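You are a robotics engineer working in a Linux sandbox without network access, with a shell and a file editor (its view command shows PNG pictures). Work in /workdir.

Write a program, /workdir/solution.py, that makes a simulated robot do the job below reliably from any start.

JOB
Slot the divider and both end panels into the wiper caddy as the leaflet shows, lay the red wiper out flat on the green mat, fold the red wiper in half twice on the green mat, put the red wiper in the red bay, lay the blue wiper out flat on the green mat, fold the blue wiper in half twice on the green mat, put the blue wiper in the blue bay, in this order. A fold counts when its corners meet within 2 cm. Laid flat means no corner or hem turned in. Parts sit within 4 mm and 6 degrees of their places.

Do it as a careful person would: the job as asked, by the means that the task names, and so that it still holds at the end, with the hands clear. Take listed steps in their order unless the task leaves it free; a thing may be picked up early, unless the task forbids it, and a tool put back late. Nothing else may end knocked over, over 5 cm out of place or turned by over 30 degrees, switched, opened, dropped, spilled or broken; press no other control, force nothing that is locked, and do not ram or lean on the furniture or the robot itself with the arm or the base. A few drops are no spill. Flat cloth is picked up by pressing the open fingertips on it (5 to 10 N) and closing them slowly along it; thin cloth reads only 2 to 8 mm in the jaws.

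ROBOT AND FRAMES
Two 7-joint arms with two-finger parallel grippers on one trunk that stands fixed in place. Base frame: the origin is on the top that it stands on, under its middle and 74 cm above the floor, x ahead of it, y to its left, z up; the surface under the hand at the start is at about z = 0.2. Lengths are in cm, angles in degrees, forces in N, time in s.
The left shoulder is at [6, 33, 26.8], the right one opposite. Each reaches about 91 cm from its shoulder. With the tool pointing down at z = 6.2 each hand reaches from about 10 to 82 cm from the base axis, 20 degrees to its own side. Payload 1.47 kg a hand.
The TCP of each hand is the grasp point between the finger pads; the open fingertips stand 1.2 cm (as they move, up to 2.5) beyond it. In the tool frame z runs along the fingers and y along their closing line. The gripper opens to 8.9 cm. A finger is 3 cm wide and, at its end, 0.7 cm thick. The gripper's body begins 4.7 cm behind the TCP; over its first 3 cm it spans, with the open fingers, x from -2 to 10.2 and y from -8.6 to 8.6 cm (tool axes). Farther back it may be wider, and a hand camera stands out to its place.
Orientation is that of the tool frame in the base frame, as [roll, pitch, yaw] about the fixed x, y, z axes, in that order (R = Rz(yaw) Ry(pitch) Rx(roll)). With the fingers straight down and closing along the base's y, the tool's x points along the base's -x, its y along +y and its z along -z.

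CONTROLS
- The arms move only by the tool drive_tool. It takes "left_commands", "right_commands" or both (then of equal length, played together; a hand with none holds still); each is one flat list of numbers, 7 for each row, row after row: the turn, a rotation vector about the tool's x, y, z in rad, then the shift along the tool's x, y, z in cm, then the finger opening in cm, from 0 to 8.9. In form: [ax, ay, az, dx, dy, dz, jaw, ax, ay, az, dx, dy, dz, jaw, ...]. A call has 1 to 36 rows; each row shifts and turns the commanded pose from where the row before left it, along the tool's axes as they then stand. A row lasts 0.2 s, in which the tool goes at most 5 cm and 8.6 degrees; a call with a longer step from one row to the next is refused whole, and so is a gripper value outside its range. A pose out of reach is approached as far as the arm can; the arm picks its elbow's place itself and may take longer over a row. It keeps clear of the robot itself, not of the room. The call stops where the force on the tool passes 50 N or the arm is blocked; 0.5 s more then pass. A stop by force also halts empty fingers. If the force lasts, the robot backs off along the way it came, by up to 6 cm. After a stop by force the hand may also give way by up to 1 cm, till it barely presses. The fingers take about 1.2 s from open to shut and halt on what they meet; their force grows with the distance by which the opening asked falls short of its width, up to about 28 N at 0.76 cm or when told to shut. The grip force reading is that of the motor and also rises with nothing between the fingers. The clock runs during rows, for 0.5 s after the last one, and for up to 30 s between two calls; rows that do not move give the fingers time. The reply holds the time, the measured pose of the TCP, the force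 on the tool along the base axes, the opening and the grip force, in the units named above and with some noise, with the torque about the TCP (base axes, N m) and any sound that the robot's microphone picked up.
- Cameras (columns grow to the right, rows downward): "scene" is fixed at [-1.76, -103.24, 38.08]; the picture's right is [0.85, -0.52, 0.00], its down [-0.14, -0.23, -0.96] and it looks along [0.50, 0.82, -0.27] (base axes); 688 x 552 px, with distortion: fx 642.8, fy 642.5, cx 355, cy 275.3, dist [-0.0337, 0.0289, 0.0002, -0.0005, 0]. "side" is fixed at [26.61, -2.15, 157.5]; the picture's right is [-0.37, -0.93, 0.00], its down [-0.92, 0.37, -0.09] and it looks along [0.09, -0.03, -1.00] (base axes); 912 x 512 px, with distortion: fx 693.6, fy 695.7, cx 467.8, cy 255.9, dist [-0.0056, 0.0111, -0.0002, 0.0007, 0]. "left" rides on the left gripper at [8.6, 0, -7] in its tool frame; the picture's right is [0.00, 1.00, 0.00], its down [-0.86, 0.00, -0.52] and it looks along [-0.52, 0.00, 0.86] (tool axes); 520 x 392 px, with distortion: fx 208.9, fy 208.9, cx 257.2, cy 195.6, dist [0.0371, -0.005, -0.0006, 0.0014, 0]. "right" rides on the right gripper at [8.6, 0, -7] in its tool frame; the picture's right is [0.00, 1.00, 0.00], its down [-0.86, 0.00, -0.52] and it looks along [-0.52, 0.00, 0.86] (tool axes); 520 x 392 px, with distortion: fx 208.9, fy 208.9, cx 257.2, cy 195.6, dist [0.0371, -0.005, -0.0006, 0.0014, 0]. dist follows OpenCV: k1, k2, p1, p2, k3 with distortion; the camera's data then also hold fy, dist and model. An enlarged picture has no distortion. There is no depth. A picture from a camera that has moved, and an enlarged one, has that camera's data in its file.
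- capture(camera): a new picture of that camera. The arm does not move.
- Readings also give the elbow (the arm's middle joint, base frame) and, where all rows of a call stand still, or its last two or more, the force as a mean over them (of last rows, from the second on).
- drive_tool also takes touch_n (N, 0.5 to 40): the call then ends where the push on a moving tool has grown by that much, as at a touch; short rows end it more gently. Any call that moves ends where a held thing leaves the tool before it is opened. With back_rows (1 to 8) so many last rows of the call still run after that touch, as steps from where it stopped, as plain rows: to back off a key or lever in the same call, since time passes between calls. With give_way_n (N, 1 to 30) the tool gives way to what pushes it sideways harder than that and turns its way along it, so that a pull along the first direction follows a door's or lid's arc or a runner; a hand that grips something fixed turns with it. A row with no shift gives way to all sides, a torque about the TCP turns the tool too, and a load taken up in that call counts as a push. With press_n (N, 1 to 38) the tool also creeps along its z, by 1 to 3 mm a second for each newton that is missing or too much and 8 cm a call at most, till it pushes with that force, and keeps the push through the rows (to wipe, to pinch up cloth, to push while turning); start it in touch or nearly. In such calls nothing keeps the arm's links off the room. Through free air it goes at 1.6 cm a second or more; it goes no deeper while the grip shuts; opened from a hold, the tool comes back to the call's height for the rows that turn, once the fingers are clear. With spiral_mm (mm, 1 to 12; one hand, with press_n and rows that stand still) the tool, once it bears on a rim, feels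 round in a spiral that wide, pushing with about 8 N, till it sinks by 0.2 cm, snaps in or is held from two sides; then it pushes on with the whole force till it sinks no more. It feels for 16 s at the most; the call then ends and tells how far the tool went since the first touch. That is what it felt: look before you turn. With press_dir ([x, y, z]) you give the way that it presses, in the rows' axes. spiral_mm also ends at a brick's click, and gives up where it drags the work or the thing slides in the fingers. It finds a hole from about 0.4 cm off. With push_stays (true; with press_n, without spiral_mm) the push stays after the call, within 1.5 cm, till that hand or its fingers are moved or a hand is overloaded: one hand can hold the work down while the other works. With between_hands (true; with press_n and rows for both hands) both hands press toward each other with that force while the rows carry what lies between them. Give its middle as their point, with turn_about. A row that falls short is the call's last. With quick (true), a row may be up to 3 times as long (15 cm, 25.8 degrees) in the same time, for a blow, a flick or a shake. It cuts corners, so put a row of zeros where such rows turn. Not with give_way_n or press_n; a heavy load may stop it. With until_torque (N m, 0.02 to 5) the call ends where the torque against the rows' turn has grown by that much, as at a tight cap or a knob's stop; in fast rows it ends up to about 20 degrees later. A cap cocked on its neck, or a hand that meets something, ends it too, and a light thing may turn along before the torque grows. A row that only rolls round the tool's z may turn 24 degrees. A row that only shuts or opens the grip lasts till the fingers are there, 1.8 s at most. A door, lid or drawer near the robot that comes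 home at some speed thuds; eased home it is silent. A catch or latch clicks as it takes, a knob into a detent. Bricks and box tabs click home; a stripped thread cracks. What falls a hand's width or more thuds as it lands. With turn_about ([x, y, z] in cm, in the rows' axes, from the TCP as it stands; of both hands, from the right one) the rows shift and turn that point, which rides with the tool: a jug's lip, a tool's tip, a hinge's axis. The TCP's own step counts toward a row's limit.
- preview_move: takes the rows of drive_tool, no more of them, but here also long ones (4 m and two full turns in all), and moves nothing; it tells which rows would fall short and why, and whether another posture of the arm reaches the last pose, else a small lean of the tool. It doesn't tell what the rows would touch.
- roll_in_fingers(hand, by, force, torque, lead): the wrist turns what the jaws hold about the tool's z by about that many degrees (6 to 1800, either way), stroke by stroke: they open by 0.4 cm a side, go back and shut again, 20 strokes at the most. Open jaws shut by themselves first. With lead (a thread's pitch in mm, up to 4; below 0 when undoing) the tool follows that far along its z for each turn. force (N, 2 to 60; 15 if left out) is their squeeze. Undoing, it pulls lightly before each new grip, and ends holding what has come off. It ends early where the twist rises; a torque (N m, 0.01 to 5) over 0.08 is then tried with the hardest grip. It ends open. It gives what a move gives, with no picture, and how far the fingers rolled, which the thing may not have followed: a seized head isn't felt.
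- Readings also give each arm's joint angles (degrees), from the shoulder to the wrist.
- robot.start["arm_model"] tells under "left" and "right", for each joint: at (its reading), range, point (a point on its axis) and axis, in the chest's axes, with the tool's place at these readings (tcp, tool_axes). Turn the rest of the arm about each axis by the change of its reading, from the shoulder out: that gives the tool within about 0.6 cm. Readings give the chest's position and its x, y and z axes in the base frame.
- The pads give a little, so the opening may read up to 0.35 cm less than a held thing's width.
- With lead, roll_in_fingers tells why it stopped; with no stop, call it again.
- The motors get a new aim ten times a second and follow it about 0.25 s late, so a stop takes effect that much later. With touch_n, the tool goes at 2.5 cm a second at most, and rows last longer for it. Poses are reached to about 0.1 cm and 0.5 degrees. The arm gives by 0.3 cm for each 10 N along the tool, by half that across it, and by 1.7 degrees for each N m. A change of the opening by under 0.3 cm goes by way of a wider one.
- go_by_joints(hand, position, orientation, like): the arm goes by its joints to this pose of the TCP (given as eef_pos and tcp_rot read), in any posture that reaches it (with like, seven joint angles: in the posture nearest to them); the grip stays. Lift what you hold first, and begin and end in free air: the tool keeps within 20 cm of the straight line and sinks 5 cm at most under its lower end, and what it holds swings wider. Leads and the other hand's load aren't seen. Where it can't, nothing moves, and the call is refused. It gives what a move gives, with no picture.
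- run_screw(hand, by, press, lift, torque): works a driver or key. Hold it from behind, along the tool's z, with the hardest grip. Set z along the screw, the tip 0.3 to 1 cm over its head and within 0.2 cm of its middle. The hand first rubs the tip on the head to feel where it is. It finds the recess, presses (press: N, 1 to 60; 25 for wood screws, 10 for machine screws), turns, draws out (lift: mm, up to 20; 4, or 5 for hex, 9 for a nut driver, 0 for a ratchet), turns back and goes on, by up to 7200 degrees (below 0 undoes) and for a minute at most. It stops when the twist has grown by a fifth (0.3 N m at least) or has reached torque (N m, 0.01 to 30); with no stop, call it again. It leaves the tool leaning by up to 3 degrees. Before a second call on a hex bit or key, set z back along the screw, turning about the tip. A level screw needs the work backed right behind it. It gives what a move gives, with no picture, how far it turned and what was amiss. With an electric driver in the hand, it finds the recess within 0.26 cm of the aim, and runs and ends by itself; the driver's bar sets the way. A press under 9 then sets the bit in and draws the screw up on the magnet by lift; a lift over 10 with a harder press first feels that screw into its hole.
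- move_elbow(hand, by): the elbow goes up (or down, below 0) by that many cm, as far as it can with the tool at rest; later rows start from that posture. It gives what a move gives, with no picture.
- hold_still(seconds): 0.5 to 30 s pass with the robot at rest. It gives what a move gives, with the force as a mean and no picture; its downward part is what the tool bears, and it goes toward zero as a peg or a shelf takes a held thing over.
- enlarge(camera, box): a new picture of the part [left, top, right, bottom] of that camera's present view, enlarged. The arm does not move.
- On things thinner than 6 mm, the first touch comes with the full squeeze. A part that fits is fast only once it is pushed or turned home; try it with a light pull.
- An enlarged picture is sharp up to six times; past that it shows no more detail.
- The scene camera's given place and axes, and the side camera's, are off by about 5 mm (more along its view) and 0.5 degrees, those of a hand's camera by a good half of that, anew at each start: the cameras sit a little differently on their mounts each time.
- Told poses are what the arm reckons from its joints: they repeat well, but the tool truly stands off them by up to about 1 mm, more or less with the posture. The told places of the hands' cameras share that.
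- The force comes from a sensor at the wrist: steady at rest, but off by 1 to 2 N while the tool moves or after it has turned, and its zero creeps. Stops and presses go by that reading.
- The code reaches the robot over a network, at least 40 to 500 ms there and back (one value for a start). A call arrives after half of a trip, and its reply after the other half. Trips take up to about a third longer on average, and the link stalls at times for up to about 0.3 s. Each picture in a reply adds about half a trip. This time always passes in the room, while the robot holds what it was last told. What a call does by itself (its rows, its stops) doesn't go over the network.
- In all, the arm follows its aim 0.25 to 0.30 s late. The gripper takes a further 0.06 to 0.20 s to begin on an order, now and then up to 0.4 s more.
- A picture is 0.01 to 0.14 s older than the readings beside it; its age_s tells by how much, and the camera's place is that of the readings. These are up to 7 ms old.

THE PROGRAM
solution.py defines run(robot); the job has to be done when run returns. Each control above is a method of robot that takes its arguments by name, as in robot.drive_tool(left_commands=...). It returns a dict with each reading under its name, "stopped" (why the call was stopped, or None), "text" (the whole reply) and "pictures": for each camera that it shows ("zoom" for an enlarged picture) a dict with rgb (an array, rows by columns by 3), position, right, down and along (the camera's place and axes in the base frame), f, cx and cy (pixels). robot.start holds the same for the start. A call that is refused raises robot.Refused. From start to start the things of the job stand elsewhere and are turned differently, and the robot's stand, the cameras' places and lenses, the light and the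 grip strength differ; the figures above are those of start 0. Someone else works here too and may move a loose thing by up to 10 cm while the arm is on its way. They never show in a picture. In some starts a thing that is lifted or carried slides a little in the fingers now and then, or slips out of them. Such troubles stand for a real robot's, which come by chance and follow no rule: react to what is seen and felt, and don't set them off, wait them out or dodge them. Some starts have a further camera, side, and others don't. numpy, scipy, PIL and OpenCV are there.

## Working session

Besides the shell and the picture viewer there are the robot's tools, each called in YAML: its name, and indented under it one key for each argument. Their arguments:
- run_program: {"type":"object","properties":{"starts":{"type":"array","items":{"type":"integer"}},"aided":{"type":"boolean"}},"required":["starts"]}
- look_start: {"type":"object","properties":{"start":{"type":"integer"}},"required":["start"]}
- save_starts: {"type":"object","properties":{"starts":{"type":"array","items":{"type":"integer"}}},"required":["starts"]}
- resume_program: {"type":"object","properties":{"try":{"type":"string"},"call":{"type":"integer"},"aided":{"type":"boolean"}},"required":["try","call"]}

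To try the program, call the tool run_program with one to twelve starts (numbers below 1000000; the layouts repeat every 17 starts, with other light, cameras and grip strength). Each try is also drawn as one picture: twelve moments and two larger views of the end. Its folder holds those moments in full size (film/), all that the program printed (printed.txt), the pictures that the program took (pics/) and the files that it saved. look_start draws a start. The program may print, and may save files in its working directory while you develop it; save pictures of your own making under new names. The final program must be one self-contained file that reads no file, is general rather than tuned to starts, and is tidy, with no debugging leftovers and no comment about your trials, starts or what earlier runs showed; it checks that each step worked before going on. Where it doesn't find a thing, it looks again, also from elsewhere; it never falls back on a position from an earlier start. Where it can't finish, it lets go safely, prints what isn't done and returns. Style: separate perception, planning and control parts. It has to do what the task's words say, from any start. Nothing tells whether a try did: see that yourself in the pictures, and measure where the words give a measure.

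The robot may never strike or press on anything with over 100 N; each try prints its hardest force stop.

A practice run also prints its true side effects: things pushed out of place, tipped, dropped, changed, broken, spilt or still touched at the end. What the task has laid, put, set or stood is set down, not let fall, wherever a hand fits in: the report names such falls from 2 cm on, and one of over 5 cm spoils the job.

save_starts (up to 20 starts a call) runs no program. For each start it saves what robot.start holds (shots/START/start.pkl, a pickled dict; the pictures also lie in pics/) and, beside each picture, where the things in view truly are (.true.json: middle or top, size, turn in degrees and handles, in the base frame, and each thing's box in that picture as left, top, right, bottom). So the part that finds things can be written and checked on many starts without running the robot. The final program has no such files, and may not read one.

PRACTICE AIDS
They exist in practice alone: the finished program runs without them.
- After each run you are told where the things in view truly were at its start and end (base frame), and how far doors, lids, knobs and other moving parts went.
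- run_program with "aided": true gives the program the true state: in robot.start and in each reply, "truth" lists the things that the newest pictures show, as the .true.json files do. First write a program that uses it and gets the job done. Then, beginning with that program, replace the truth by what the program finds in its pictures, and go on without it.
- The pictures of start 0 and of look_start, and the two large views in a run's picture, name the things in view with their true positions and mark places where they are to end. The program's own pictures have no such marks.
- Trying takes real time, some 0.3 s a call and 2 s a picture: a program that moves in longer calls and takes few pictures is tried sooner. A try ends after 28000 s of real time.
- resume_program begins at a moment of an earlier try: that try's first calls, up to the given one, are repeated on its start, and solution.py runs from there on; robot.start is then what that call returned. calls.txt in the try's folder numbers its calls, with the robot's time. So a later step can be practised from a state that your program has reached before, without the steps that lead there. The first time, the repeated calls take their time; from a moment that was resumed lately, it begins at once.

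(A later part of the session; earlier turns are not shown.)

View /workdir/v/a.png

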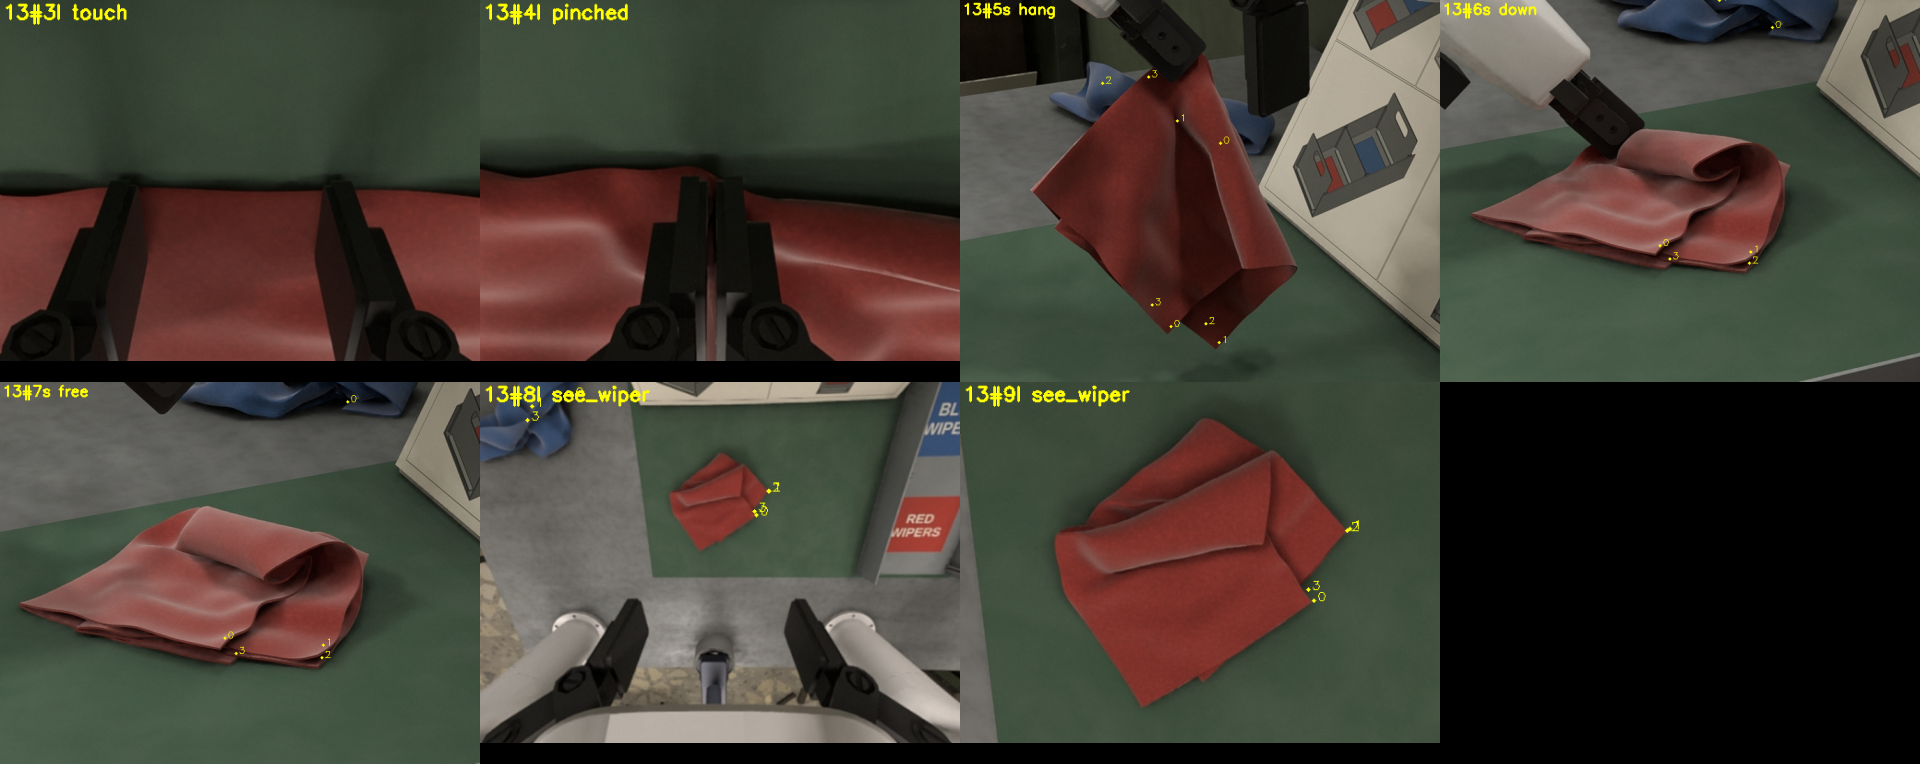

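```bash
cd /workdir; cat src/a_head.py src/f_rig.py
```

```text
"""Assemble the wiper caddy, then flatten, fold and stow the red and the blue wiper.

Parts: geometry, perception (pictures to places), planning (places to poses),
control (poses to motion) and the job that ties them together. Units: cm, degrees, N.
"""
import contextlib
import itertools
from dataclasses import dataclass, field, replace

import cv2
import numpy as np
from scipy import ndimage, optimize
from scipy.spatial.transform import Rotation

# ---------------------------------------------------------------- robot and work pieces

HANDS = ("left", "right")
OTHER = {"left": "right", "right": "left"}
SIDE = {"left": 1, "right": -1}
SHOULDER = {"left": np.array([6.0, 33.0]), "right": np.array([6.0, -33.0])}
OPEN = 8.9
CAMERA_AT = np.array([8.6, 0.0, -7.0])
CAMERA_SLANT = 31.0

MAT_TOP = 0.2
CADDY_HALF = np.array([19.5, 9.3])
CADDY_FLOOR, CADDY_RIM = 0.6, 5.7
SLOT_PITCH = 17.8
BAY_AT = {"red": -8.9, "blue": 8.9}
LABEL_HALF = np.array([5.5, 6.5])
PANEL_HALF, FOOT_HALF = 8.9, np.array([7.5, 1.4])
PANEL_HEIGHT = {"divider": 5.0, "end panel": 8.5}
LEAFLET_SLOPE, LEAFLET_TOP, LEAFLET_SPAN = 0.58, 27.5, (-45.0, 2.5)
WIPER = 27.5


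class Trouble(Exception):
    """A step did not work out; the caller may look again and retry."""


class Slipped(Trouble):
    """Something has left the fingers."""


# ---------------------------------------------------------------- geometry

DOWN = Rotation.from_euler("xyz", [180, 0, 180], degrees=True)


def norm(v):
    return np.linalg.norm(v, axis=-1)


def unit(v):
    return v / np.maximum(norm(v), 1e-9)[..., None]


def across(v):
    """The vector a quarter turn to the left of v."""
    return np.stack([-v[..., 1], v[..., 0]], -1)


def heading(v):
    return np.degrees(np.arctan2(v[..., 1], v[..., 0]))


def along(angle):
    a = np.radians(angle)
    return np.stack([np.cos(a), np.sin(a)], -1)


def wrap(angle, period=360.0):
    return (angle + period / 2) % period - period / 2


def lift(xy, z):
    xy = np.asarray(xy, float)
    return np.concatenate([xy, np.broadcast_to(np.asarray(z, float), xy.shape[:-1])[..., None]], -1)


def fit_line(points):
    """A point on and the direction of the line through the points, outliers set aside."""
    dx, dy, x, y = cv2.fitLine(np.float32(points), cv2.DIST_HUBER, 0.05, 1e-3, 1e-3).ravel()
    return np.array([x, y], float), np.array([dx, dy], float)


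def crossing(a, b):
    (p, d), (q, e) = a, b
    return p + d * ((q - p) @ across(e)) / (d @ across(e))


@dataclass
class Frame:
    """A place and a turn on the table."""
    origin: np.ndarray
    angle: float

    @property
    def axes(self):
        return np.array([along(self.angle), along(self.angle + 90)])

    def out(self, local):
        return self.origin + np.asarray(local, float) @ self.axes

    def into(self, points):
        return (np.asarray(points, float) - self.origin) @ self.axes.T


def pose(xy, z, yaw, jaw, tilt=(0.0, 0.0)):
    """[x, y, z, yaw, tilt x, tilt y, jaw]. At yaw 0 the camera is on the hand's -x side and
    the jaws close along y; yaw is not wrapped, so that it tells how the wrist is wound."""
    return np.array([xy[0], xy[1], z, yaw, tilt[0], tilt[1], jaw], float)


def leaning(direction, angle):
    """The tilt that takes the wrist toward a direction."""
    return across(np.asarray(direction, float)) * angle


def attitude(p):
    return (Rotation.from_rotvec([p[4], p[5], 0], degrees=True)
            * Rotation.from_euler("z", p[3], degrees=True) * DOWN)


def pose_from(position, rotation, like):
    """The pose of a measured tool, with the winding and the jaw of a known pose."""
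    finger = rotation.apply([0, 0, 1.0])
    axis = np.cross([0, 0, -1.0], finger)
    tilt = unit(axis) * np.degrees(np.arctan2(norm(axis), -finger[2]))
    x = (Rotation.from_rotvec(tilt, degrees=True).inv() * rotation * DOWN.inv()).apply([1.0, 0, 0])
    return pose(position, position[2], like[3] + wrap(heading(x) - like[3]), like[6], tilt)


def moved(p, xy=(0.0, 0.0), dz=0.0, z=None, jaw=None):
    q = p.copy()
    q[:2] += xy
    q[2] = q[2] + dz if z is None else z
    if jaw is not None:
        q[6] = jaw
    return q


# ---------------------------------------------------------------- control: arms and cameras

ZOOM_BOX = [90, 0, 430, 256]
PINCH_PRESS, STROKE_PRESS = 7.0, 4.0


def rows_of(poses):
    rows = []
    for a, b in zip(poses, poses[1:]):
        back = attitude(a).inv()
        rows += [*(back * attitude(b)).as_rotvec(), *back.apply(b[:3] - a[:3]), np.clip(b[6], 0, OPEN)]
    return [float(value) for value in rows]


class Rig:
    """Moves the arms through poses, and takes pictures."""

    def __init__(self, robot):
        self.robot, self.reply, self.at = robot, robot.start, {}
        self.errors = {hand: np.zeros(6) for hand in HANDS}
        self.eyes = [hand for hand in ("right", "left") if is_usable(robot.start["pictures"][hand])]
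        for hand in HANDS:
            self.locate(hand, min(OPEN, self.opening(hand)))

    def joints(self, hand):
        return self.reply[hand + "_joint angles"]

    def locate(self, hand, jaw):
        """Take up where a hand is; the last joint tells how its wrist is wound."""
        yaw = azimuth(hand, self.reply[hand + "_eef_pos"]) + SIDE[hand] * (180 + self.joints(hand)[6])
        self.at[hand] = pose((0, 0), 0, yaw, jaw)
        self.at[hand] = self.measured(hand)

    def measured(self, hand):
        rotation = Rotation.from_euler("xyz", self.reply[hand + "_tcp_rot"], degrees=True)
        return pose_from(self.reply[hand + "_eef_pos"], rotation, self.at[hand])

    def opening(self, hand):
        return self.reply[hand + "_opening"]

    def wrench(self, hand):
        """The force (N) and the torque (N cm) on a tool."""
        return np.array([self.reply[hand + "_force"], 100 * np.asarray(self.reply[hand + "_moment"])])

    def holds(self, hand):
        return self.at[hand][6] == 0 and self.opening(hand) > 0.08

    def steps(self, paths, speed, turn, rows=0):
        """The paths, cut into steps that the hands take together."""
        poses = {hand: [self.at[hand]] for hand in paths}
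        for goals in zip(*(np.atleast_2d(path) for path in paths.values())):
            gaps = [goal - poses[hand][-1] for hand, goal in zip(paths, goals)]
            count = max(max(norm(gap[:3]) / speed, (abs(gap[3]) + norm(gap[4:6])) / turn, abs(gap[6]) / OPEN) for gap in gaps)
            count = max(rows, int(np.ceil(count - 1e-3)))
            for hand, gap, goal in zip(paths, gaps, goals):
                poses[hand] += [goal - gap * k / count for k in reversed(range(count))]
        return {hand: path if len(path) > 1 else path * 2 for hand, path in poses.items()}

    def apart(self, paths):
        """How near the arms come to each other on the paths; starting out from nearer than usual is allowed for."""
        poses = self.steps(paths, speed=4.0, turn=15.0)
        gaps = [clearance({**self.at, **dict(zip(poses, step))}) for step in zip(*poses.values())]
        return min(gaps) + max(0.0, ARMS_APART + 0.3 - gaps[0])

    def can(self, paths):
        """Whether the arms reach all of the paths without meeting each other."""
        if self.apart(paths) < ARMS_APART:
            return False
        poses = self.steps(paths, speed=40.0, turn=70.0)
        try:
            reply = self.robot.preview_move(**{hand + "_commands": rows_of(poses[hand][:37]) for hand in paths})
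        except self.robot.Refused:
            return False
        return "fall short" not in reply["text"]

    def move(self, paths, **options):
        """Follow the paths; tells whether a wanted touch ended the move. Only what is being carried must stay in the fingers."""
        goals = {hand: np.atleast_2d(path)[-1] for hand, path in paths.items()}
        try:
            return self.follow(paths, **options)
        except Slipped:
            if "press_n" not in options and any(goal[6] == 0 for goal in goals.values()):
                raise
            return self.follow(goals, **options)

    def follow(self, paths, speed=4.5, turn=8.0, rows=0, **options):
        if self.apart(paths) < ARMS_APART / 2:
            raise Trouble("the arms would come too close to each other")
        poses = self.steps(paths, speed, turn, rows)
        for first in range(0, len(next(iter(poses.values()))) - 1, 36):
            part = {hand: poses[hand][first:first + 37] for hand in paths}
            try:
                self.reply = self.robot.drive_tool(**{hand + "_commands": rows_of(part[hand]) for hand in part}, **options)
            except self.robot.Refused as refusal:
                raise Trouble(f"a move was refused: {refusal}") from refusal
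            stopped, missed = self.reply["stopped"], False
            for hand in part:
                self.at[hand] = part[hand][-1].copy()
                there = self.measured(hand)
                off = norm(there[:3] - self.at[hand][:3]) > 1.2 or norm(there[3:6] - self.at[hand][3:6]) > 6
                missed |= off and "press_n" not in options
                if stopped or off or "press_n" in options:
                    self.at[hand] = there
            if stopped and "left the tool" in stopped:
                raise Slipped(stopped)
            if stopped and "touch_n" in options:
                return True
            if stopped or missed:
                raise Trouble(stopped or "a pose was out of reach")
        return False

    def shift(self, hands, xy=(0.0, 0.0), dz=0.0, z=None, jaw=None, **options):
        return self.move({hand: moved(self.at[hand], xy, dz, z, jaw) for hand in hands}, **options)

    def routes(self, goals, height=TRAVEL_HEIGHT):
        """Paths to the goals: straight, or by way of each arm's own side where that keeps the arms apart."""
        options = [{hand: route(hand, self.at[hand], goal, height, aside) for hand, goal in goals.items()}
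                   for aside in (0.0, 14.0)]
        return max(options, key=lambda paths: round(min(self.apart(paths), ARMS_APART + 2), 1))

    def straighten(self, goals):
        """Bring empty arms that have drifted, or have far to turn, into their natural posture, wound for their goals."""
        hands = [hand for hand, goal in goals.items()
                 if abs(self.joints(hand)[2]) > 30 or abs(winding(hand, goal) - winding(hand, self.at[hand])) > 70]
        if not hands or any(self.at[hand][6] == 0 for hand in HANDS):
            return
        high = perches(self.at)
        self.move({hand: [moved(self.at[hand], z=max(self.at[hand][2], TRAVEL_HEIGHT)), high[hand]]
                   for hand in (HANDS if self.at["left"][1] - self.at["right"][1] < 36 else hands)})
        for hand in hands:
            p = wound_like(hand, high[hand], goals[hand])
            with contextlib.suppress(self.robot.Refused):
                self.reply = self.robot.go_by_joints(hand=hand, position=p[:3].tolist(), like=list(map(float, natural_posture(hand, p))),
                                                     orientation=attitude(p).as_euler("xyz", degrees=True).tolist())
                self.locate(hand, p[6])
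                if not self.reply["stopped"] and norm(self.at[hand] - p) < 2.0:
                    self.at[hand] = p

    def travel(self, goals, height=TRAVEL_HEIGHT):
        self.straighten(goals)
        self.move(self.routes(goals, height))

    def make_room(self, hand, places):
        """Take the other hand out of the way if it is near any of the places."""
        other = OTHER[hand]
        nearest = max(SIDE[other] * place[1] for place in [self.at[hand], *places])
        if SIDE[other] * self.at[other][1] - nearest < 30 and norm(self.at[other][:2] - resting(other)[:2]) > 3:
            self.move(self.routes({other: resting(other, np.clip(winding(other, self.at[other]), -110, 110))}))

    def prepare(self, paths):
        """Get ready to go down to where the paths begin; tells whether the hands get there and along them."""
        if len(paths) == 1:
            self.make_room(*next(iter(paths.items())))
        elif min(clearance(dict(zip(paths, step))) for step in zip(*paths.values())) < ARMS_APART:
            return False
        above = {hand: moved(path[0], dz=6.0) for hand, path in paths.items()}
        self.straighten(above)
        return self.can({hand: way + paths[hand] for hand, way in self.routes(above).items()})

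    def view(self, hand, box=ZOOM_BOX):
        if box is None:
            return View(self.robot.capture(camera=hand)["pictures"][hand], hand, self.errors[hand])
        return View(self.robot.enlarge(camera=hand, box=list(box))["pictures"]["zoom"], hand, self.errors[hand])

    def look(self, table, target, height, yaws=(0, 90, 180, 270), hands=HANDS, box=ZOOM_BOX):
        """A picture of a place from above, by the camera that gets there most easily."""
        options = []
        for hand, yaw in itertools.product([h for h in self.eyes if h in hands] or self.eyes, yaws):
            p = viewpoint(hand, np.asarray(target, float), height, yaw)
            if table.suits(hand, [p]):
                cost = (norm(p[:3] - self.at[hand][:3]) / 20 + abs(p[3] - self.at[hand][3]) / 40
                        + abs(norm(p[4:6]) - LOOK_PITCH) / 2 + max(0, twist(hand, p) - 130) / 10)
                options.append((cost, hand, p))
        for _, hand, p in sorted(options, key=lambda option: option[0]):
            self.make_room(hand, [p])
            self.straighten({hand: p})
            if self.can(self.routes({hand: p})):
                self.move(self.routes({hand: p}))
                self.shift([hand])
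                return self.view(hand, box)
        raise Trouble("no camera gets a view of the place")

    # ------------------------------------------------------------ control: panels in the fingers

    def take_panel(self, hand, grip):
        self.travel({hand: moved(grip, dz=7.0)})
        if self.move({hand: grip}, speed=1.0, touch_n=8.0):
            raise Trouble("the fingers met something at a panel")
        self.shift([hand], jaw=0.0)
        self.shift([hand], rows=2)
        if not self.holds(hand):
            raise Trouble("the fingers missed a panel")

    def release_panel(self, hand):
        self.shift([hand], jaw=2.5, rows=5)
        self.shift([hand], dz=9.0)

    def carry_panel(self, hand, goal, height):
        """Carry the held panel over to a pose and lower it there; tells whether it met something on the way down."""
        self.move({hand: route(hand, self.at[hand], goal, height)[:-1]}, speed=2.5, turn=6.0)
        self.shift([hand], rows=2)
        return self.move({hand: goal}, speed=0.5, touch_n=5.0)

    def slot_panel(self, hand, way):
        """Take the held panel along its way into a slot; tells whether it got all the way down."""
        if self.carry_panel(hand, way[0], way[-1][2] + 1.0 + CARRY_OVER) or self.move({hand: way[1]}, speed=0.3, touch_n=4.0):
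            return False
        free, bottom = self.wrench(hand), way[-1]
        self.move({hand: way[2]}, rows=4, touch_n=8.0)
        self.move({hand: way[3:5]}, turn=1.0)
        for _ in range(5):
            self.move({hand: bottom}, speed=0.4, touch_n=7.0)
            to_go = self.at[hand][2] - bottom[2] - 1.0
            if not 0.4 < to_go < 3.9:
                break
            ease = np.clip(0.02 * (self.wrench(hand) - free)[0, :2], -0.15, 0.15)
            self.shift([hand], ease, dz=0.1)
            bottom = moved(self.at[hand], z=bottom[2])
        return to_go < 0.8

    def stand_panel(self, hand, place):
        """Stand the held panel on the table again."""
        self.carry_panel(hand, moved(place, dz=3.0, jaw=0.0), place[2] + CARRY_OVER)
        self.move({hand: moved(place, dz=-1.0, jaw=0.0)}, speed=0.4, touch_n=8.0)
        self.release_panel(hand)

    # ------------------------------------------------------------ control: cloth in the fingers

    def touch_down(self, grips, force=PINCH_PRESS):
        """Set the fingertips on the cloth and press."""
        self.travel({hand: moved(p, dz=6.0) for hand, p in grips.items()})
        self.move({hand: [moved(p, dz=1.5), p] for hand, p in grips.items()}, speed=2.5, rows=2)
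        self.shift(grips, rows=3, press_n=force)

    def pinch(self, grips, outward):
        """Pinch up the cloth; a hand that comes up empty tries again a little farther in."""
        for deeper, wider in ((0.0, 0.0), (0.5, -0.6), (1.6, 1.4)):
            self.touch_down({hand: moved(p, -deeper * outward[hand], jaw=p[6] + wider) for hand, p in grips.items()})
            self.shift(grips, dz=-0.01, jaw=0.0, rows=9, press_n=PINCH_PRESS)
            grips = {hand: grips[hand] for hand in self.empty_handed(grips)}
            if not grips:
                return
            self.shift(grips, dz=2.0, jaw=3.0)
        raise Trouble("the pinch missed the cloth")

    def empty_handed(self, hands):
        """Lift a little; gives the hands that hold nothing."""
        self.shift(hands, rows=2)
        with contextlib.suppress(Trouble):
            self.shift(hands, dz=1.2, rows=3)
        return [hand for hand in hands if not self.holds(hand)]

    def sweep_up(self, paths):
        """Pinch with the inner fingers at rest, so that the outer ones push all layers of an edge up against them."""
        self.touch_down({hand: path[0] for hand, path in paths.items()})
        for stage in zip(*(path[1:] for path in paths.values())):
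            self.move({hand: moved(p, z=self.at[hand][2]) for hand, p in zip(paths, stage)}, rows=11, press_n=PINCH_PRESS)
        if self.empty_handed(paths):
            raise Trouble("the pinch missed the cloth")

    def tauten(self, most, force=2.5):
        """Draw the hands apart till the cloth between them pulls; gives how far each one went."""
        gap = self.at["left"][:2] - self.at["right"][:2]
        self.move({hand: moved(self.at[hand], SIDE[hand] * most * unit(gap)) for hand in HANDS}, speed=0.3, touch_n=force)
        if not all(self.holds(hand) for hand in HANDS):
            raise Trouble("the wiper slipped from a hand")
        return (norm(self.at["left"][:2] - self.at["right"][:2]) - norm(gap)) / 2 - 0.1

    def release_cloth(self, hands):
        self.shift(hands, jaw=3.0, rows=4)
        self.shift(hands, dz=6.0)

    def smooth_out(self, outward, width, pull):
        """Open on the mat, the inner finger at rest, so that the outer one irons the pinch flat; then draw the layer out."""
        self.shift(outward, rows=3, press_n=STROKE_PRESS)
        self.move({hand: moved(self.at[hand], way * width / 2, jaw=width) for hand, way in outward.items()},
                  rows=10, press_n=STROKE_PRESS)
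        if pull:
            self.move({hand: moved(self.at[hand], way * pull) for hand, way in outward.items()}, rows=4, press_n=STROKE_PRESS)
        self.shift(outward, dz=6.0)

    def stroke(self, paths):
        """Slide the uppermost layer of cloth with the fingertips."""
        self.touch_down({hand: start for hand, (start, _) in paths.items()}, force=STROKE_PRESS)
        self.move({hand: self.at[hand] + end - start for hand, (start, end) in paths.items()}, speed=0.5, rows=3, press_n=STROKE_PRESS)
        self.shift(paths, dz=6.0)
```

```bash
cd /workdir; sed -n 1,420p src/e_plan.py
```

```text
# ---------------------------------------------------------------- planning: reach and room

TRAVEL_HEIGHT, PERCH_HEIGHT = 15.0, 34.0
MOST_TWIST, ARMS_APART = 163.0, 2.4
TIP_ON_CLOTH = 2.9
LOOK_PITCH = 12.0


def azimuth(hand, xy):
    return float(heading(np.asarray(xy[:2]) - SHOULDER[hand]))


def wound(hand, xy, yaw):
    """The count of a yaw that lies in the middle turn of the wrist at a place."""
    middle = azimuth(hand, xy) + 180 * SIDE[hand]
    return middle + wrap(yaw - middle)


def winding(hand, p):
    """The angle of the wrist's last joint at a pose, with the arm in its natural posture."""
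    return SIDE[hand] * (p[3] - azimuth(hand, p)) - 180


def twist(hand, p):
    return abs(winding(hand, p))


def natural_posture(hand, p):
    return [-SIDE[hand] * azimuth(hand, p), -30.0, 0.0, 140.0, 0.0, 70.0, winding(hand, p)]


def strain(hand, p):
    """By how much a pose is too far (above 0) or too near (below 0) for the arm."""
    finger = attitude(p).apply([0, 0, 1.0])
    wrist = p[:3] - 26.9 * finger - lift(SHOULDER[hand], 26.8)
    sideways = wrist - (wrist @ finger) * finger
    far = norm(wrist - 7.6 * unit(sideways)) - 62.5
    return max(far, 0.0) + min(norm(wrist[:2]) - 19.0, norm(wrist) - 23.0, 0.0)


def eased(hand, p):
    """The pose, leaned toward or away from the shoulder as far as the arm needs."""
    q = p.copy()
    for _ in range(15):
        excess = strain(hand, q)
        if excess == 0:
            break
        q[4:6] += leaning(along(azimuth(hand, p)), -3 * np.sign(excess))
    return q


def hand_points(p):
    """Points on the outside of the hand."""
    tip, body = p[6] / 2 + 0.7, 6.3 + 0.26 * p[6]
    half = [(1.5, tip, 2.4), (-1.5, tip, 2.4), (1.8, tip + 2.6, -1.5), (-1.8, tip + 2.6, -1.5),
            (2, body, -4.7), (-2, body, -4.7), (10.2, 2.5, -4.7), (12, 2.5, -8),
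            (4, 6.5, -12), (-4, 6.5, -12), (7, 7, -24), (-7, 7, -24)]
    return p[:3] + attitude(p).apply([(x, y * s, z) for x, y, z in half for s in (-1, 1)])


def arm_balls(hand, p):
    """Centres and radii of balls that enclose the hand, the wrist and half of the forearm."""
    body, shoulder = 3.0 + 0.26 * p[6], lift(SHOULDER[hand], 26.8)
    balls = np.array([(0, 0, 0, 1.6 + p[6] / 2), (0, body, -6.5, 3.4), (0, -body, -6.5, 3.4), (4.5, 0, -7, 3.2),
                      (9, 0, -7.5, 3.2), (0, 0, -13, 5.2), (0, 0, -19, 5.2), (0, 0, -25, 5.2)])
    centres = p[:3] + attitude(p).apply(balls[:, :3])
    finger, back = unit(p[:3] - centres[-1]), shoulder - centres[-1]
    wrist = centres[-1] + 7.6 * unit(back - (back @ finger) * finger)
    elbow = (wrist + shoulder) / 2 + [0, 0, np.sqrt(max(0.0, 32.5 ** 2 - norm(wrist - shoulder) ** 2 / 4))]
    return np.vstack([centres, wrist + np.outer([0, 0.25, 0.5], elbow - wrist)]), np.append(balls[:, 3], [5.5] * 3)


def clearance(poses):
    """The least distance between the two arms at these poses."""
    (a, ra), (b, rb) = (arm_balls(hand, poses[hand]) for hand in HANDS)
    return (norm(a[:, None] - b) - ra[:, None] - rb).min()


def fouls(p, points, margin=0.4):
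    """Whether any of the points lies in the hand."""
    x, y, z = attitude(p).inv().apply(points - p[:3]).T
    tip = p[6] / 2 + 0.7
    half = np.interp(-z, [-2.5, 1.5, 4.7], [tip, tip + 2.6, 6.3 + 0.26 * p[6]])
    body = (z < 2.5 + margin) & (np.abs(x) < 2 + margin) & (np.abs(y) < half + margin)
    return bool((body | ((z < margin - 4.7) & (x > 0) & (x < 12) & (np.abs(y) < 2.5 + margin))).any())


@dataclass
class Table:
    """What is known of the work place."""
    caddy: Frame = None
    mat: Mat = None
    sighted: dict = field(default_factory=dict)

    def in_leaflet(self, points, margin=0.6):
        local = self.mat.frame.into(points[..., :2])
        behind = local[..., 0] - self.mat.depth(local[..., 1]) - LEAFLET_SLOPE * points[..., 2]
        return ((behind > -margin) & (points[..., 2] < LEAFLET_TOP + margin)
                & (local[..., 1] > LEAFLET_SPAN[0]) & (local[..., 1] < LEAFLET_SPAN[1]))

    def in_caddy(self, points, margin=0.6):
        local = np.abs(self.caddy.into(points[..., :2]))
        height = np.where(local[..., 0] > SLOT_PITCH - 2, CADDY_FLOOR + PANEL_HEIGHT["end panel"], CADDY_RIM)
        return (local < CADDY_HALF + margin).all(-1) & (points[..., 2] < height + margin)

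    def roomy(self, p, caddy=True):
        """Whether the hand at this pose is clear of the leaflet and the caddy."""
        points = hand_points(p)
        return not ((self.mat and self.in_leaflet(points).any())
                    or (caddy and self.caddy and self.in_caddy(points).any()))

    def beside_caddy(self, xy):
        """Whether loose things of the job may lie at a place."""
        local = self.caddy.into(xy)
        return ((local[..., 1] > CADDY_HALF[1] + 1) & (local[..., 0] > -42) & (local[..., 0] < 32)
                & ~self.in_leaflet(lift(xy, 0.0), margin=0.0))

    def free_span(self):
        """The free stretch of the mat along its y."""
        wall = self.mat.frame.into(self.caddy.out([[-CADDY_HALF[0], CADDY_HALF[1]], CADDY_HALF]))
        return wall[:, 1].max(), 0.0

    def spot(self, width=WIPER):
        """Where a wiper is to lie open, as nearly between the arms as can be, and half the mat's depth there."""
        low, high = self.free_span()
        y = max(min(self.mat.frame.into([30.0, 0.0])[1], high - width / 2 - 1.5), low + 22.5)
        depth = min(self.mat.depth(y - WIPER / 2), self.mat.depth(y + WIPER / 2))
        return Frame(self.mat.frame.out([depth / 2, y]), self.mat.frame.angle), depth / 2

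    def on_mat(self, outline):
        """The share of an outline's area that lies on the mat."""
        local = self.mat.frame.into(outline.points)
        return area_of(np.clip(local, [0.0, -np.inf], [np.inf, 0.0])) / area_of(local)

    def bay(self, colour, turn=0.0):
        return Frame(self.caddy.out([BAY_AT[colour], 0.0]), self.caddy.angle + turn)

    def suits(self, hand, poses):
        """Whether the hand has room at all of the poses, and its wrist the turn."""
        return all(self.roomy(p) and twist(hand, p) < MOST_TWIST for p in poses)


def viewpoint(hand, target, height, yaw):
    """A pose from which the hand's camera looks down on a place, from aside if the arm needs that."""
    back = -along(azimuth(hand, target))
    upright = attitude(pose(target, 0, yaw, OPEN, leaning(along(yaw), LOOK_PITCH)))
    for aside in (0, 4, -4, 8, -8, 12, -12, 16, 20, 25, 30, 35):
        rotation = Rotation.from_rotvec(lift(leaning(back, np.degrees(np.arctan2(aside, height))), 0), degrees=True) * upright
        position = lift(target + aside * back, height) - rotation.apply(CAMERA_AT)
        p = pose_from(position, rotation, pose(target, 0, wound(hand, position, yaw), OPEN))
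        if strain(hand, p) == 0:
            break
    return p


def resting(hand, turn=0.0):
    xy = SHOULDER[hand] + [26.0, 21.0 * SIDE[hand]]
    return pose(xy, 32.0, azimuth(hand, xy) + (180 + turn) * SIDE[hand], OPEN)


def outside(hand, p, radius):
    """The pose, moved away from the arm's base till it is at least so far from it."""
    offset = p[:2] - SHOULDER[hand]
    return moved(p, max(0.0, radius - norm(offset)) * unit(offset))


def perches(poses):
    """Poses in free air near the present ones, far enough apart for the arms to change their posture."""
    places = {hand: SHOULDER[hand] + np.clip(norm(p[:2] - SHOULDER[hand]), 28, 44) * along(azimuth(hand, p))
              for hand, p in poses.items()}
    lack = max(0.0, 36.0 - (places["left"][1] - places["right"][1])) / 2
    high = {hand: outside(hand, pose(places[hand] + [0.0, SIDE[hand] * lack], PERCH_HEIGHT, 0.0, p[6]), 28.0)
            for hand, p in poses.items()}
    return {hand: wound_like(hand, high[hand], p) for hand, p in poses.items()}


def wound_like(hand, p, other):
    """The pose, turned so that the wrist is wound as at another one."""
    return pose(p, p[2], other[3] + azimuth(hand, p) - azimuth(hand, other), p[6], p[4:6])


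def route(hand, start, goal, height=TRAVEL_HEIGHT, aside=0.0):
    """Up, out to the arm's own side if asked, round its base and down: always six poses."""
    up, over = moved(start, z=max(start[2], height)), moved(goal, z=max(goal[2], height))
    radius = min(norm(up[:2] - SHOULDER[hand]), norm(over[:2] - SHOULDER[hand]), 30.0)
    away, beside = (outside(hand, moved(p, (0.0, SIDE[hand] * aside)), radius) for p in (up, over))
    for p, near in ((away, up), (beside, over)):
        p[3] += azimuth(hand, p) - azimuth(hand, near) if twist(hand, p) > max(160, twist(hand, near)) else 0.0
    return [up, away, outside(hand, (away + beside) / 2, radius), beside, over, goal]


# ---------------------------------------------------------------- planning: panels

SLOTS = (("divider", 0.0), ("end panel", SLOT_PITCH), ("end panel", -SLOT_PITCH))
GRIP_DEPTH = {"divider": 0.5, "end panel": 2.0}
PANEL_JAW, CARRY_OVER = 3.0, 9.8
PANEL_HOLDS = ((0, 0.0), (12, 0.0), (-12, 0.0), (24, 1.2), (-20, -0.8), (34, 2.2), (12, 4.5), (24, 5.0), (36, 5.5),
               (-12, -4.5), (48, 6.5))


def panel_grip(hand, panel, flip, pitch, offset):
    yaw = wound(hand, panel.frame.origin, panel.frame.angle + flip)
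    depth = GRIP_DEPTH[panel.kind] * (1.0 if pitch < 30 else 0.6)
    return pose(panel.frame.origin + offset * along(yaw), panel.top - depth, yaw, PANEL_JAW, leaning(along(yaw), pitch))


def seated(table, kind, slot):
    return Panel(kind, Frame(table.caddy.out([slot, 0.0]), table.caddy.angle + 90), CADDY_FLOOR)


def way_into_slot(place, goal, end):
    """Dip one lower corner of the panel into the slot, draw it up to the wall, level the panel and lower it."""
    u = end * along(goal.frame.angle)
    corner, rim, way = lift(goal.frame.origin + PANEL_HALF * u, goal.floor), CADDY_RIM - CADDY_FLOOR, []
    for angle, slide, height in ((6, -0.35, rim + 1.0), (6, -0.35, rim - 0.6), (6, 0.18, rim - 0.6),
                                 (0, 0.2, rim - 0.6), (0, 0.0, rim - 0.9), (0, 0.0, -1.0)):
        turn = Rotation.from_rotvec(lift(leaning(u, angle), 0), degrees=True)
        position = corner + turn.apply(place[:3] - corner) + lift(slide * u, height)
        way.append(pose_from(position, turn * attitude(place), moved(place, jaw=0.0)))
    return way


def set_aside(table, panel, others):
    """The panel as it would stand at the freest place of the mat."""
    mat, (low, high) = table.mat.frame, table.free_span()
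    places = [Panel(panel.kind, Frame(mat.out([x, y]), mat.angle + turn))
              for x in (11.0, 17.0) for y in np.arange(low + 12, high - 8, 4.0) for turn in (0, 90)]
    return max(places, key=lambda place: min(15.0, *map(place.distance, others)) - norm(place.frame.origin - panel.frame.origin) / 20)


def transfers(table, panel, goal, others):
    """Ways to take a panel to a goal, as (hand, flip at the pick, flip at the goal, pitch, offset), easiest first."""
    ways = []
    for hand, take, put, (pitch, offset) in itertools.product(HANDS, (0, 180), (0, 180), PANEL_HOLDS):
        ends = panel_grip(hand, panel, take, pitch, offset), panel_grip(hand, goal, put, pitch, offset)
        if (all(table.roomy(p, caddy=False) and twist(hand, p) < 160 and abs(strain(hand, p)) < 4 for p in ends)
                and not any(fouls(ends[0], other.ridge()) for other in others)):
            cost = (abs(pitch) / 6 + abs(offset) / 2 + abs(ends[0][3] - ends[1][3]) / 90 + 3 * (hand == "left")
                    + sum(abs(strain(hand, p)) + max(0, twist(hand, p) - 110) / 15 for p in ends))
            ways.append((cost, (hand, take, put, pitch, offset)))
    return [way for _, way in sorted(ways, key=lambda way: way[0])]


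# ---------------------------------------------------------------- planning: holding and stroking cloth

TIP = 2.5
PINCH_INSET = 1.8
HEM_PINCH, TIP_PINCH = (4.2, 3.0), (4.4, 3.3)
STROKE_JAW, STROKE_INSET = 0.4, 2.9


def fingertips_at(hand, xy, z, yaw, jaw, tilt=(0.0, 0.0)):
    """A pose, leaned as far as the arm needs, with the fingertips where an upright hand would have them."""
    p = eased(hand, pose(xy, z, yaw, jaw, tilt))
    p[:3] -= TIP * (attitude(p).apply([0, 0, 1.0]) + [0, 0, 1])
    p[2] += np.sin(np.radians(norm(p[4:6])))
    return p


@dataclass
class Pinch:
    """Where the jaws shut on a wiper, which way its edge lies from there, and how far off that is.
    The hand leans away from the other one by its splay, and turns by its skew once the wiper is up."""
    place: np.ndarray
    outward: np.ndarray
    width: float
    depth: float
    splay: float = 0.0
    skew: float = 0.0


def hem_pinch(point, u, inward, size, inset=PINCH_INSET, splay=0.0):
    return Pinch(point + inset * u + size[1] * inward, -inward, *size, splay)


def tip_pinch(tip):
    return Pinch(tip.point + TIP_PINCH[1] * tip.inward, -tip.inward, *TIP_PINCH)


def on_one_layer(pinch, tip, surface, deeper):
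    """The pinch, moved in from a square tip till no edge runs under the fingers, so that it takes one layer only."""
    if abs(tip.angle - 90) > 16 or tip.roughness > 0.3:
        return pinch
    reach = pinch.width / 2 + 0.5

    def cost(shift):
        under = patch(pinch.place + shift * tip.inward, pinch.outward, (-reach, reach), (-1.4, 1.4))
        return max(surface.clutter(under), 0.06) + shift / 40

    return replace(pinch, place=pinch.place + min(np.arange(deeper, 6.1, 0.75), key=cost) * tip.inward)


def pair_pinches(first, second, is_hem, surface, deeper):
    """Pinches at two tips: across the hem between them at a square corner, else across the tip."""
    u, pinches = unit(second.point - first.point), []
    for tip, arm, side in ((first, first.forward, 1), (second, second.backward, -1)):
        square = is_hem and tip.angle > 68 and arm @ u * side > 0.87
        pinch = hem_pinch(tip.point, arm, side * across(arm), HEM_PINCH) if square else tip_pinch(tip)
        pinch.skew = float(wrap(heading(u) - 90 - heading(pinch.outward))) if is_hem else 0.0
        pinches.append(on_one_layer(pinch, tip, surface, deeper))
    return pinches


@dataclass
class Hold:
    """Both hands on one edge of a wiper. Its frame has y along that edge."""
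    frame: Frame
    pinches: dict
    yaws: dict
    spread: float = 0.0

    def offset(self, hand):
        y = self.frame.into(self.pinches[hand].place)[1]
        return y + np.sign(y) * self.spread

    def turn(self, frame):
        return wrap(frame.angle - self.frame.angle)

    def pose(self, hand, frame, x, z, lean=0.0, raised=1.0, jaw=0.0):
        pinch, y = self.pinches[hand], self.offset(hand)
        yaw = self.yaws[hand] + self.turn(frame) + raised * pinch.skew
        tilt = leaning(along(yaw), np.sign(y * along(yaw) @ frame.axes[1]) * pinch.splay) + leaning(frame.axes[0], lean)
        return fingertips_at(hand, frame.out([x, y]), z, yaw, jaw, tilt)

    def paths(self, frame, way):
        """The hands' paths that take the held edge through (x, z) or (x, z, lean) in a frame."""
        return {hand: [self.pose(hand, frame, *stage) for stage in way] for hand in HANDS}

    def grips(self):
        return {hand: self.pose(hand, self.frame, 0.0, TIP_ON_CLOTH, raised=0.0, jaw=pinch.width) for hand, pinch in self.pinches.items()}

    def fits(self, table):
        """Whether the hands have room at the grips, and reach them with no more lean than is meant."""
        grips = self.grips()
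        return (all(abs(norm(p[4:6]) - abs(self.pinches[hand].splay)) < 0.6 and table.suits(hand, [p]) for hand, p in grips.items())
                and clearance(grips) > ARMS_APART)

    def lifting(self, frame, x, lean=0.0):
        """From the pinch to hanging free over a place."""
        between = Frame((self.frame.origin + frame.origin) / 2, self.frame.angle + self.turn(frame) / 2)
        stages = (self.frame, 0.0, 7.0, 0.0, 0.0), (between, 0.0, 18.0, 0.0, 0.5), (frame, 0.0, 30.0), (frame, x, 30.0, lean)
        return {hand: [self.pose(hand, *stage) for stage in stages] for hand in HANDS}

    def outward(self, frame):
        return {hand: along(heading(pinch.outward) + self.turn(frame)) for hand, pinch in self.pinches.items()}

    def gap(self):
        return abs(self.offset("left") - self.offset("right"))


def holds(frame, pinches):
    """The holds with these pinches, those with the cameras outboard first."""
    options = []
    for hand, pinch in pinches.items():
        outboard = frame.angle - 90 * np.sign(frame.into(pinch.place)[1])
        yaws = [wound(hand, frame.origin, heading(pinch.outward) + flip) for flip in (90, -90)]
        options.append(sorted(yaws, key=lambda yaw: max(100, abs(wrap(yaw + pinch.skew - outboard))) + twist(hand, pose(frame.origin, 0, yaw, 0)) / 9))
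    return [Hold(frame, pinches, dict(zip(pinches, yaws))) for yaws in itertools.product(*options)]


def stroking_ways(table, strokes, at):
    """Each hand's poses at the start and the end of one or two strokes (start, shift), easiest first."""
    def choices(hand, start, shift):
        for turn in range(0, 360, 45):
            yaw = wound(hand, start, table.mat.frame.angle + turn)
            path = [fingertips_at(hand, xy, TIP_ON_CLOTH, yaw, STROKE_JAW) for xy in (start, start + shift)]
            if table.suits(hand, path) and all(strain(hand, p) == 0 and norm(p[4:6]) < 16 for p in path):
                cost = abs(yaw - at[hand][3]) / 60 + max(0, twist(hand, path[0]) - 110) / 15 + sum(norm(p[4:6]) for p in path) / 5
                yield cost + norm(start - SHOULDER[hand]) / 10, hand, path

    options = []
    for hands in itertools.permutations(HANDS, len(strokes)):
        for chosen in itertools.product(*(choices(hand, *stroke) for hand, stroke in zip(hands, strokes))):
            paths = {hand: path for _, hand, path in chosen}
            gap = min(clearance({hand: paths[hand][k] for hand in HANDS}) for k in (0, 1)) if len(paths) > 1 else 6.0
            if gap > 3.0:
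                options.append((sum(cost for cost, _, _ in chosen) - min(gap, 6.0), paths))
    return [paths for _, paths in sorted(options, key=lambda option: option[0])[:4]]


# ---------------------------------------------------------------- planning: laying a wiper flat

SPLAYS = ((0, 0), (12, 0), (0, 12), (12, 12), (21, 0), (0, 21), (21, -9), (-9, 21), (19, 19))


@dataclass
class Progress:
    """What has been tried on a wiper that is to lie flat."""
    trail: np.ndarray = None
    hung_from: str = None
    slides: int = 0
    hem_lays: int = 0
    setbacks: int = 0

    def laid(self, trail, hung_from):
        self.trail, self.hung_from, self.slides, self.setbacks = trail, hung_from, 0, 0
        self.hem_lays = self.hem_lays + 1 if hung_from == "hem" else 0


def lies_flat(table, outline, sheet, slides):
    """Whether a wiper lies flat and on the mat; what slides do not take out any more is a mere ripple."""
    return (sheet.fault < (1.0 if slides < 2 else 1.35) and table.on_mat(outline) > (0.97 if slides < 3 else 0.93)
            and abs(sheet.frame.angle - table.mat.frame.angle) < 20)


def slides_for(table, sheet, past):
    """Slides (leading side, shift) that roll out the worst hem of an open wiper or centre a flat one, best first."""
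    spot, room = table.spot()
    if not sheet.open or abs(sheet.frame.angle - spot.angle) > 20:
        return []
    outward = along(sheet.frame.angle + np.array([270.0, 0.0, 90.0, 180.0]))
    (x, y), (wall, edge) = spot.into(sheet.points).T, np.array(table.free_span()) - table.mat.frame.into(spot.origin)[1]
    free = y.min() - wall - 6.0, room - 0.4 - x.max(), edge + 1.0 - y.max(), x.min() + room + 4.0
    home = np.array([0.3 - x.mean(), min(0.0, edge - 1.0 - y.max()) + max(0.0, wall + 7.0 - y.min())]) @ spot.axes
    if sheet.fault < (1.0 if past.slides < 2 else 1.35):
        wanted = [(int((outward @ home).argmax()), (outward @ home).max())]
    else:
        suspect = sheet.rucks + sheet.dents / 40 - (0 if past.trail is None else 0.012 * outward @ past.trail)
```

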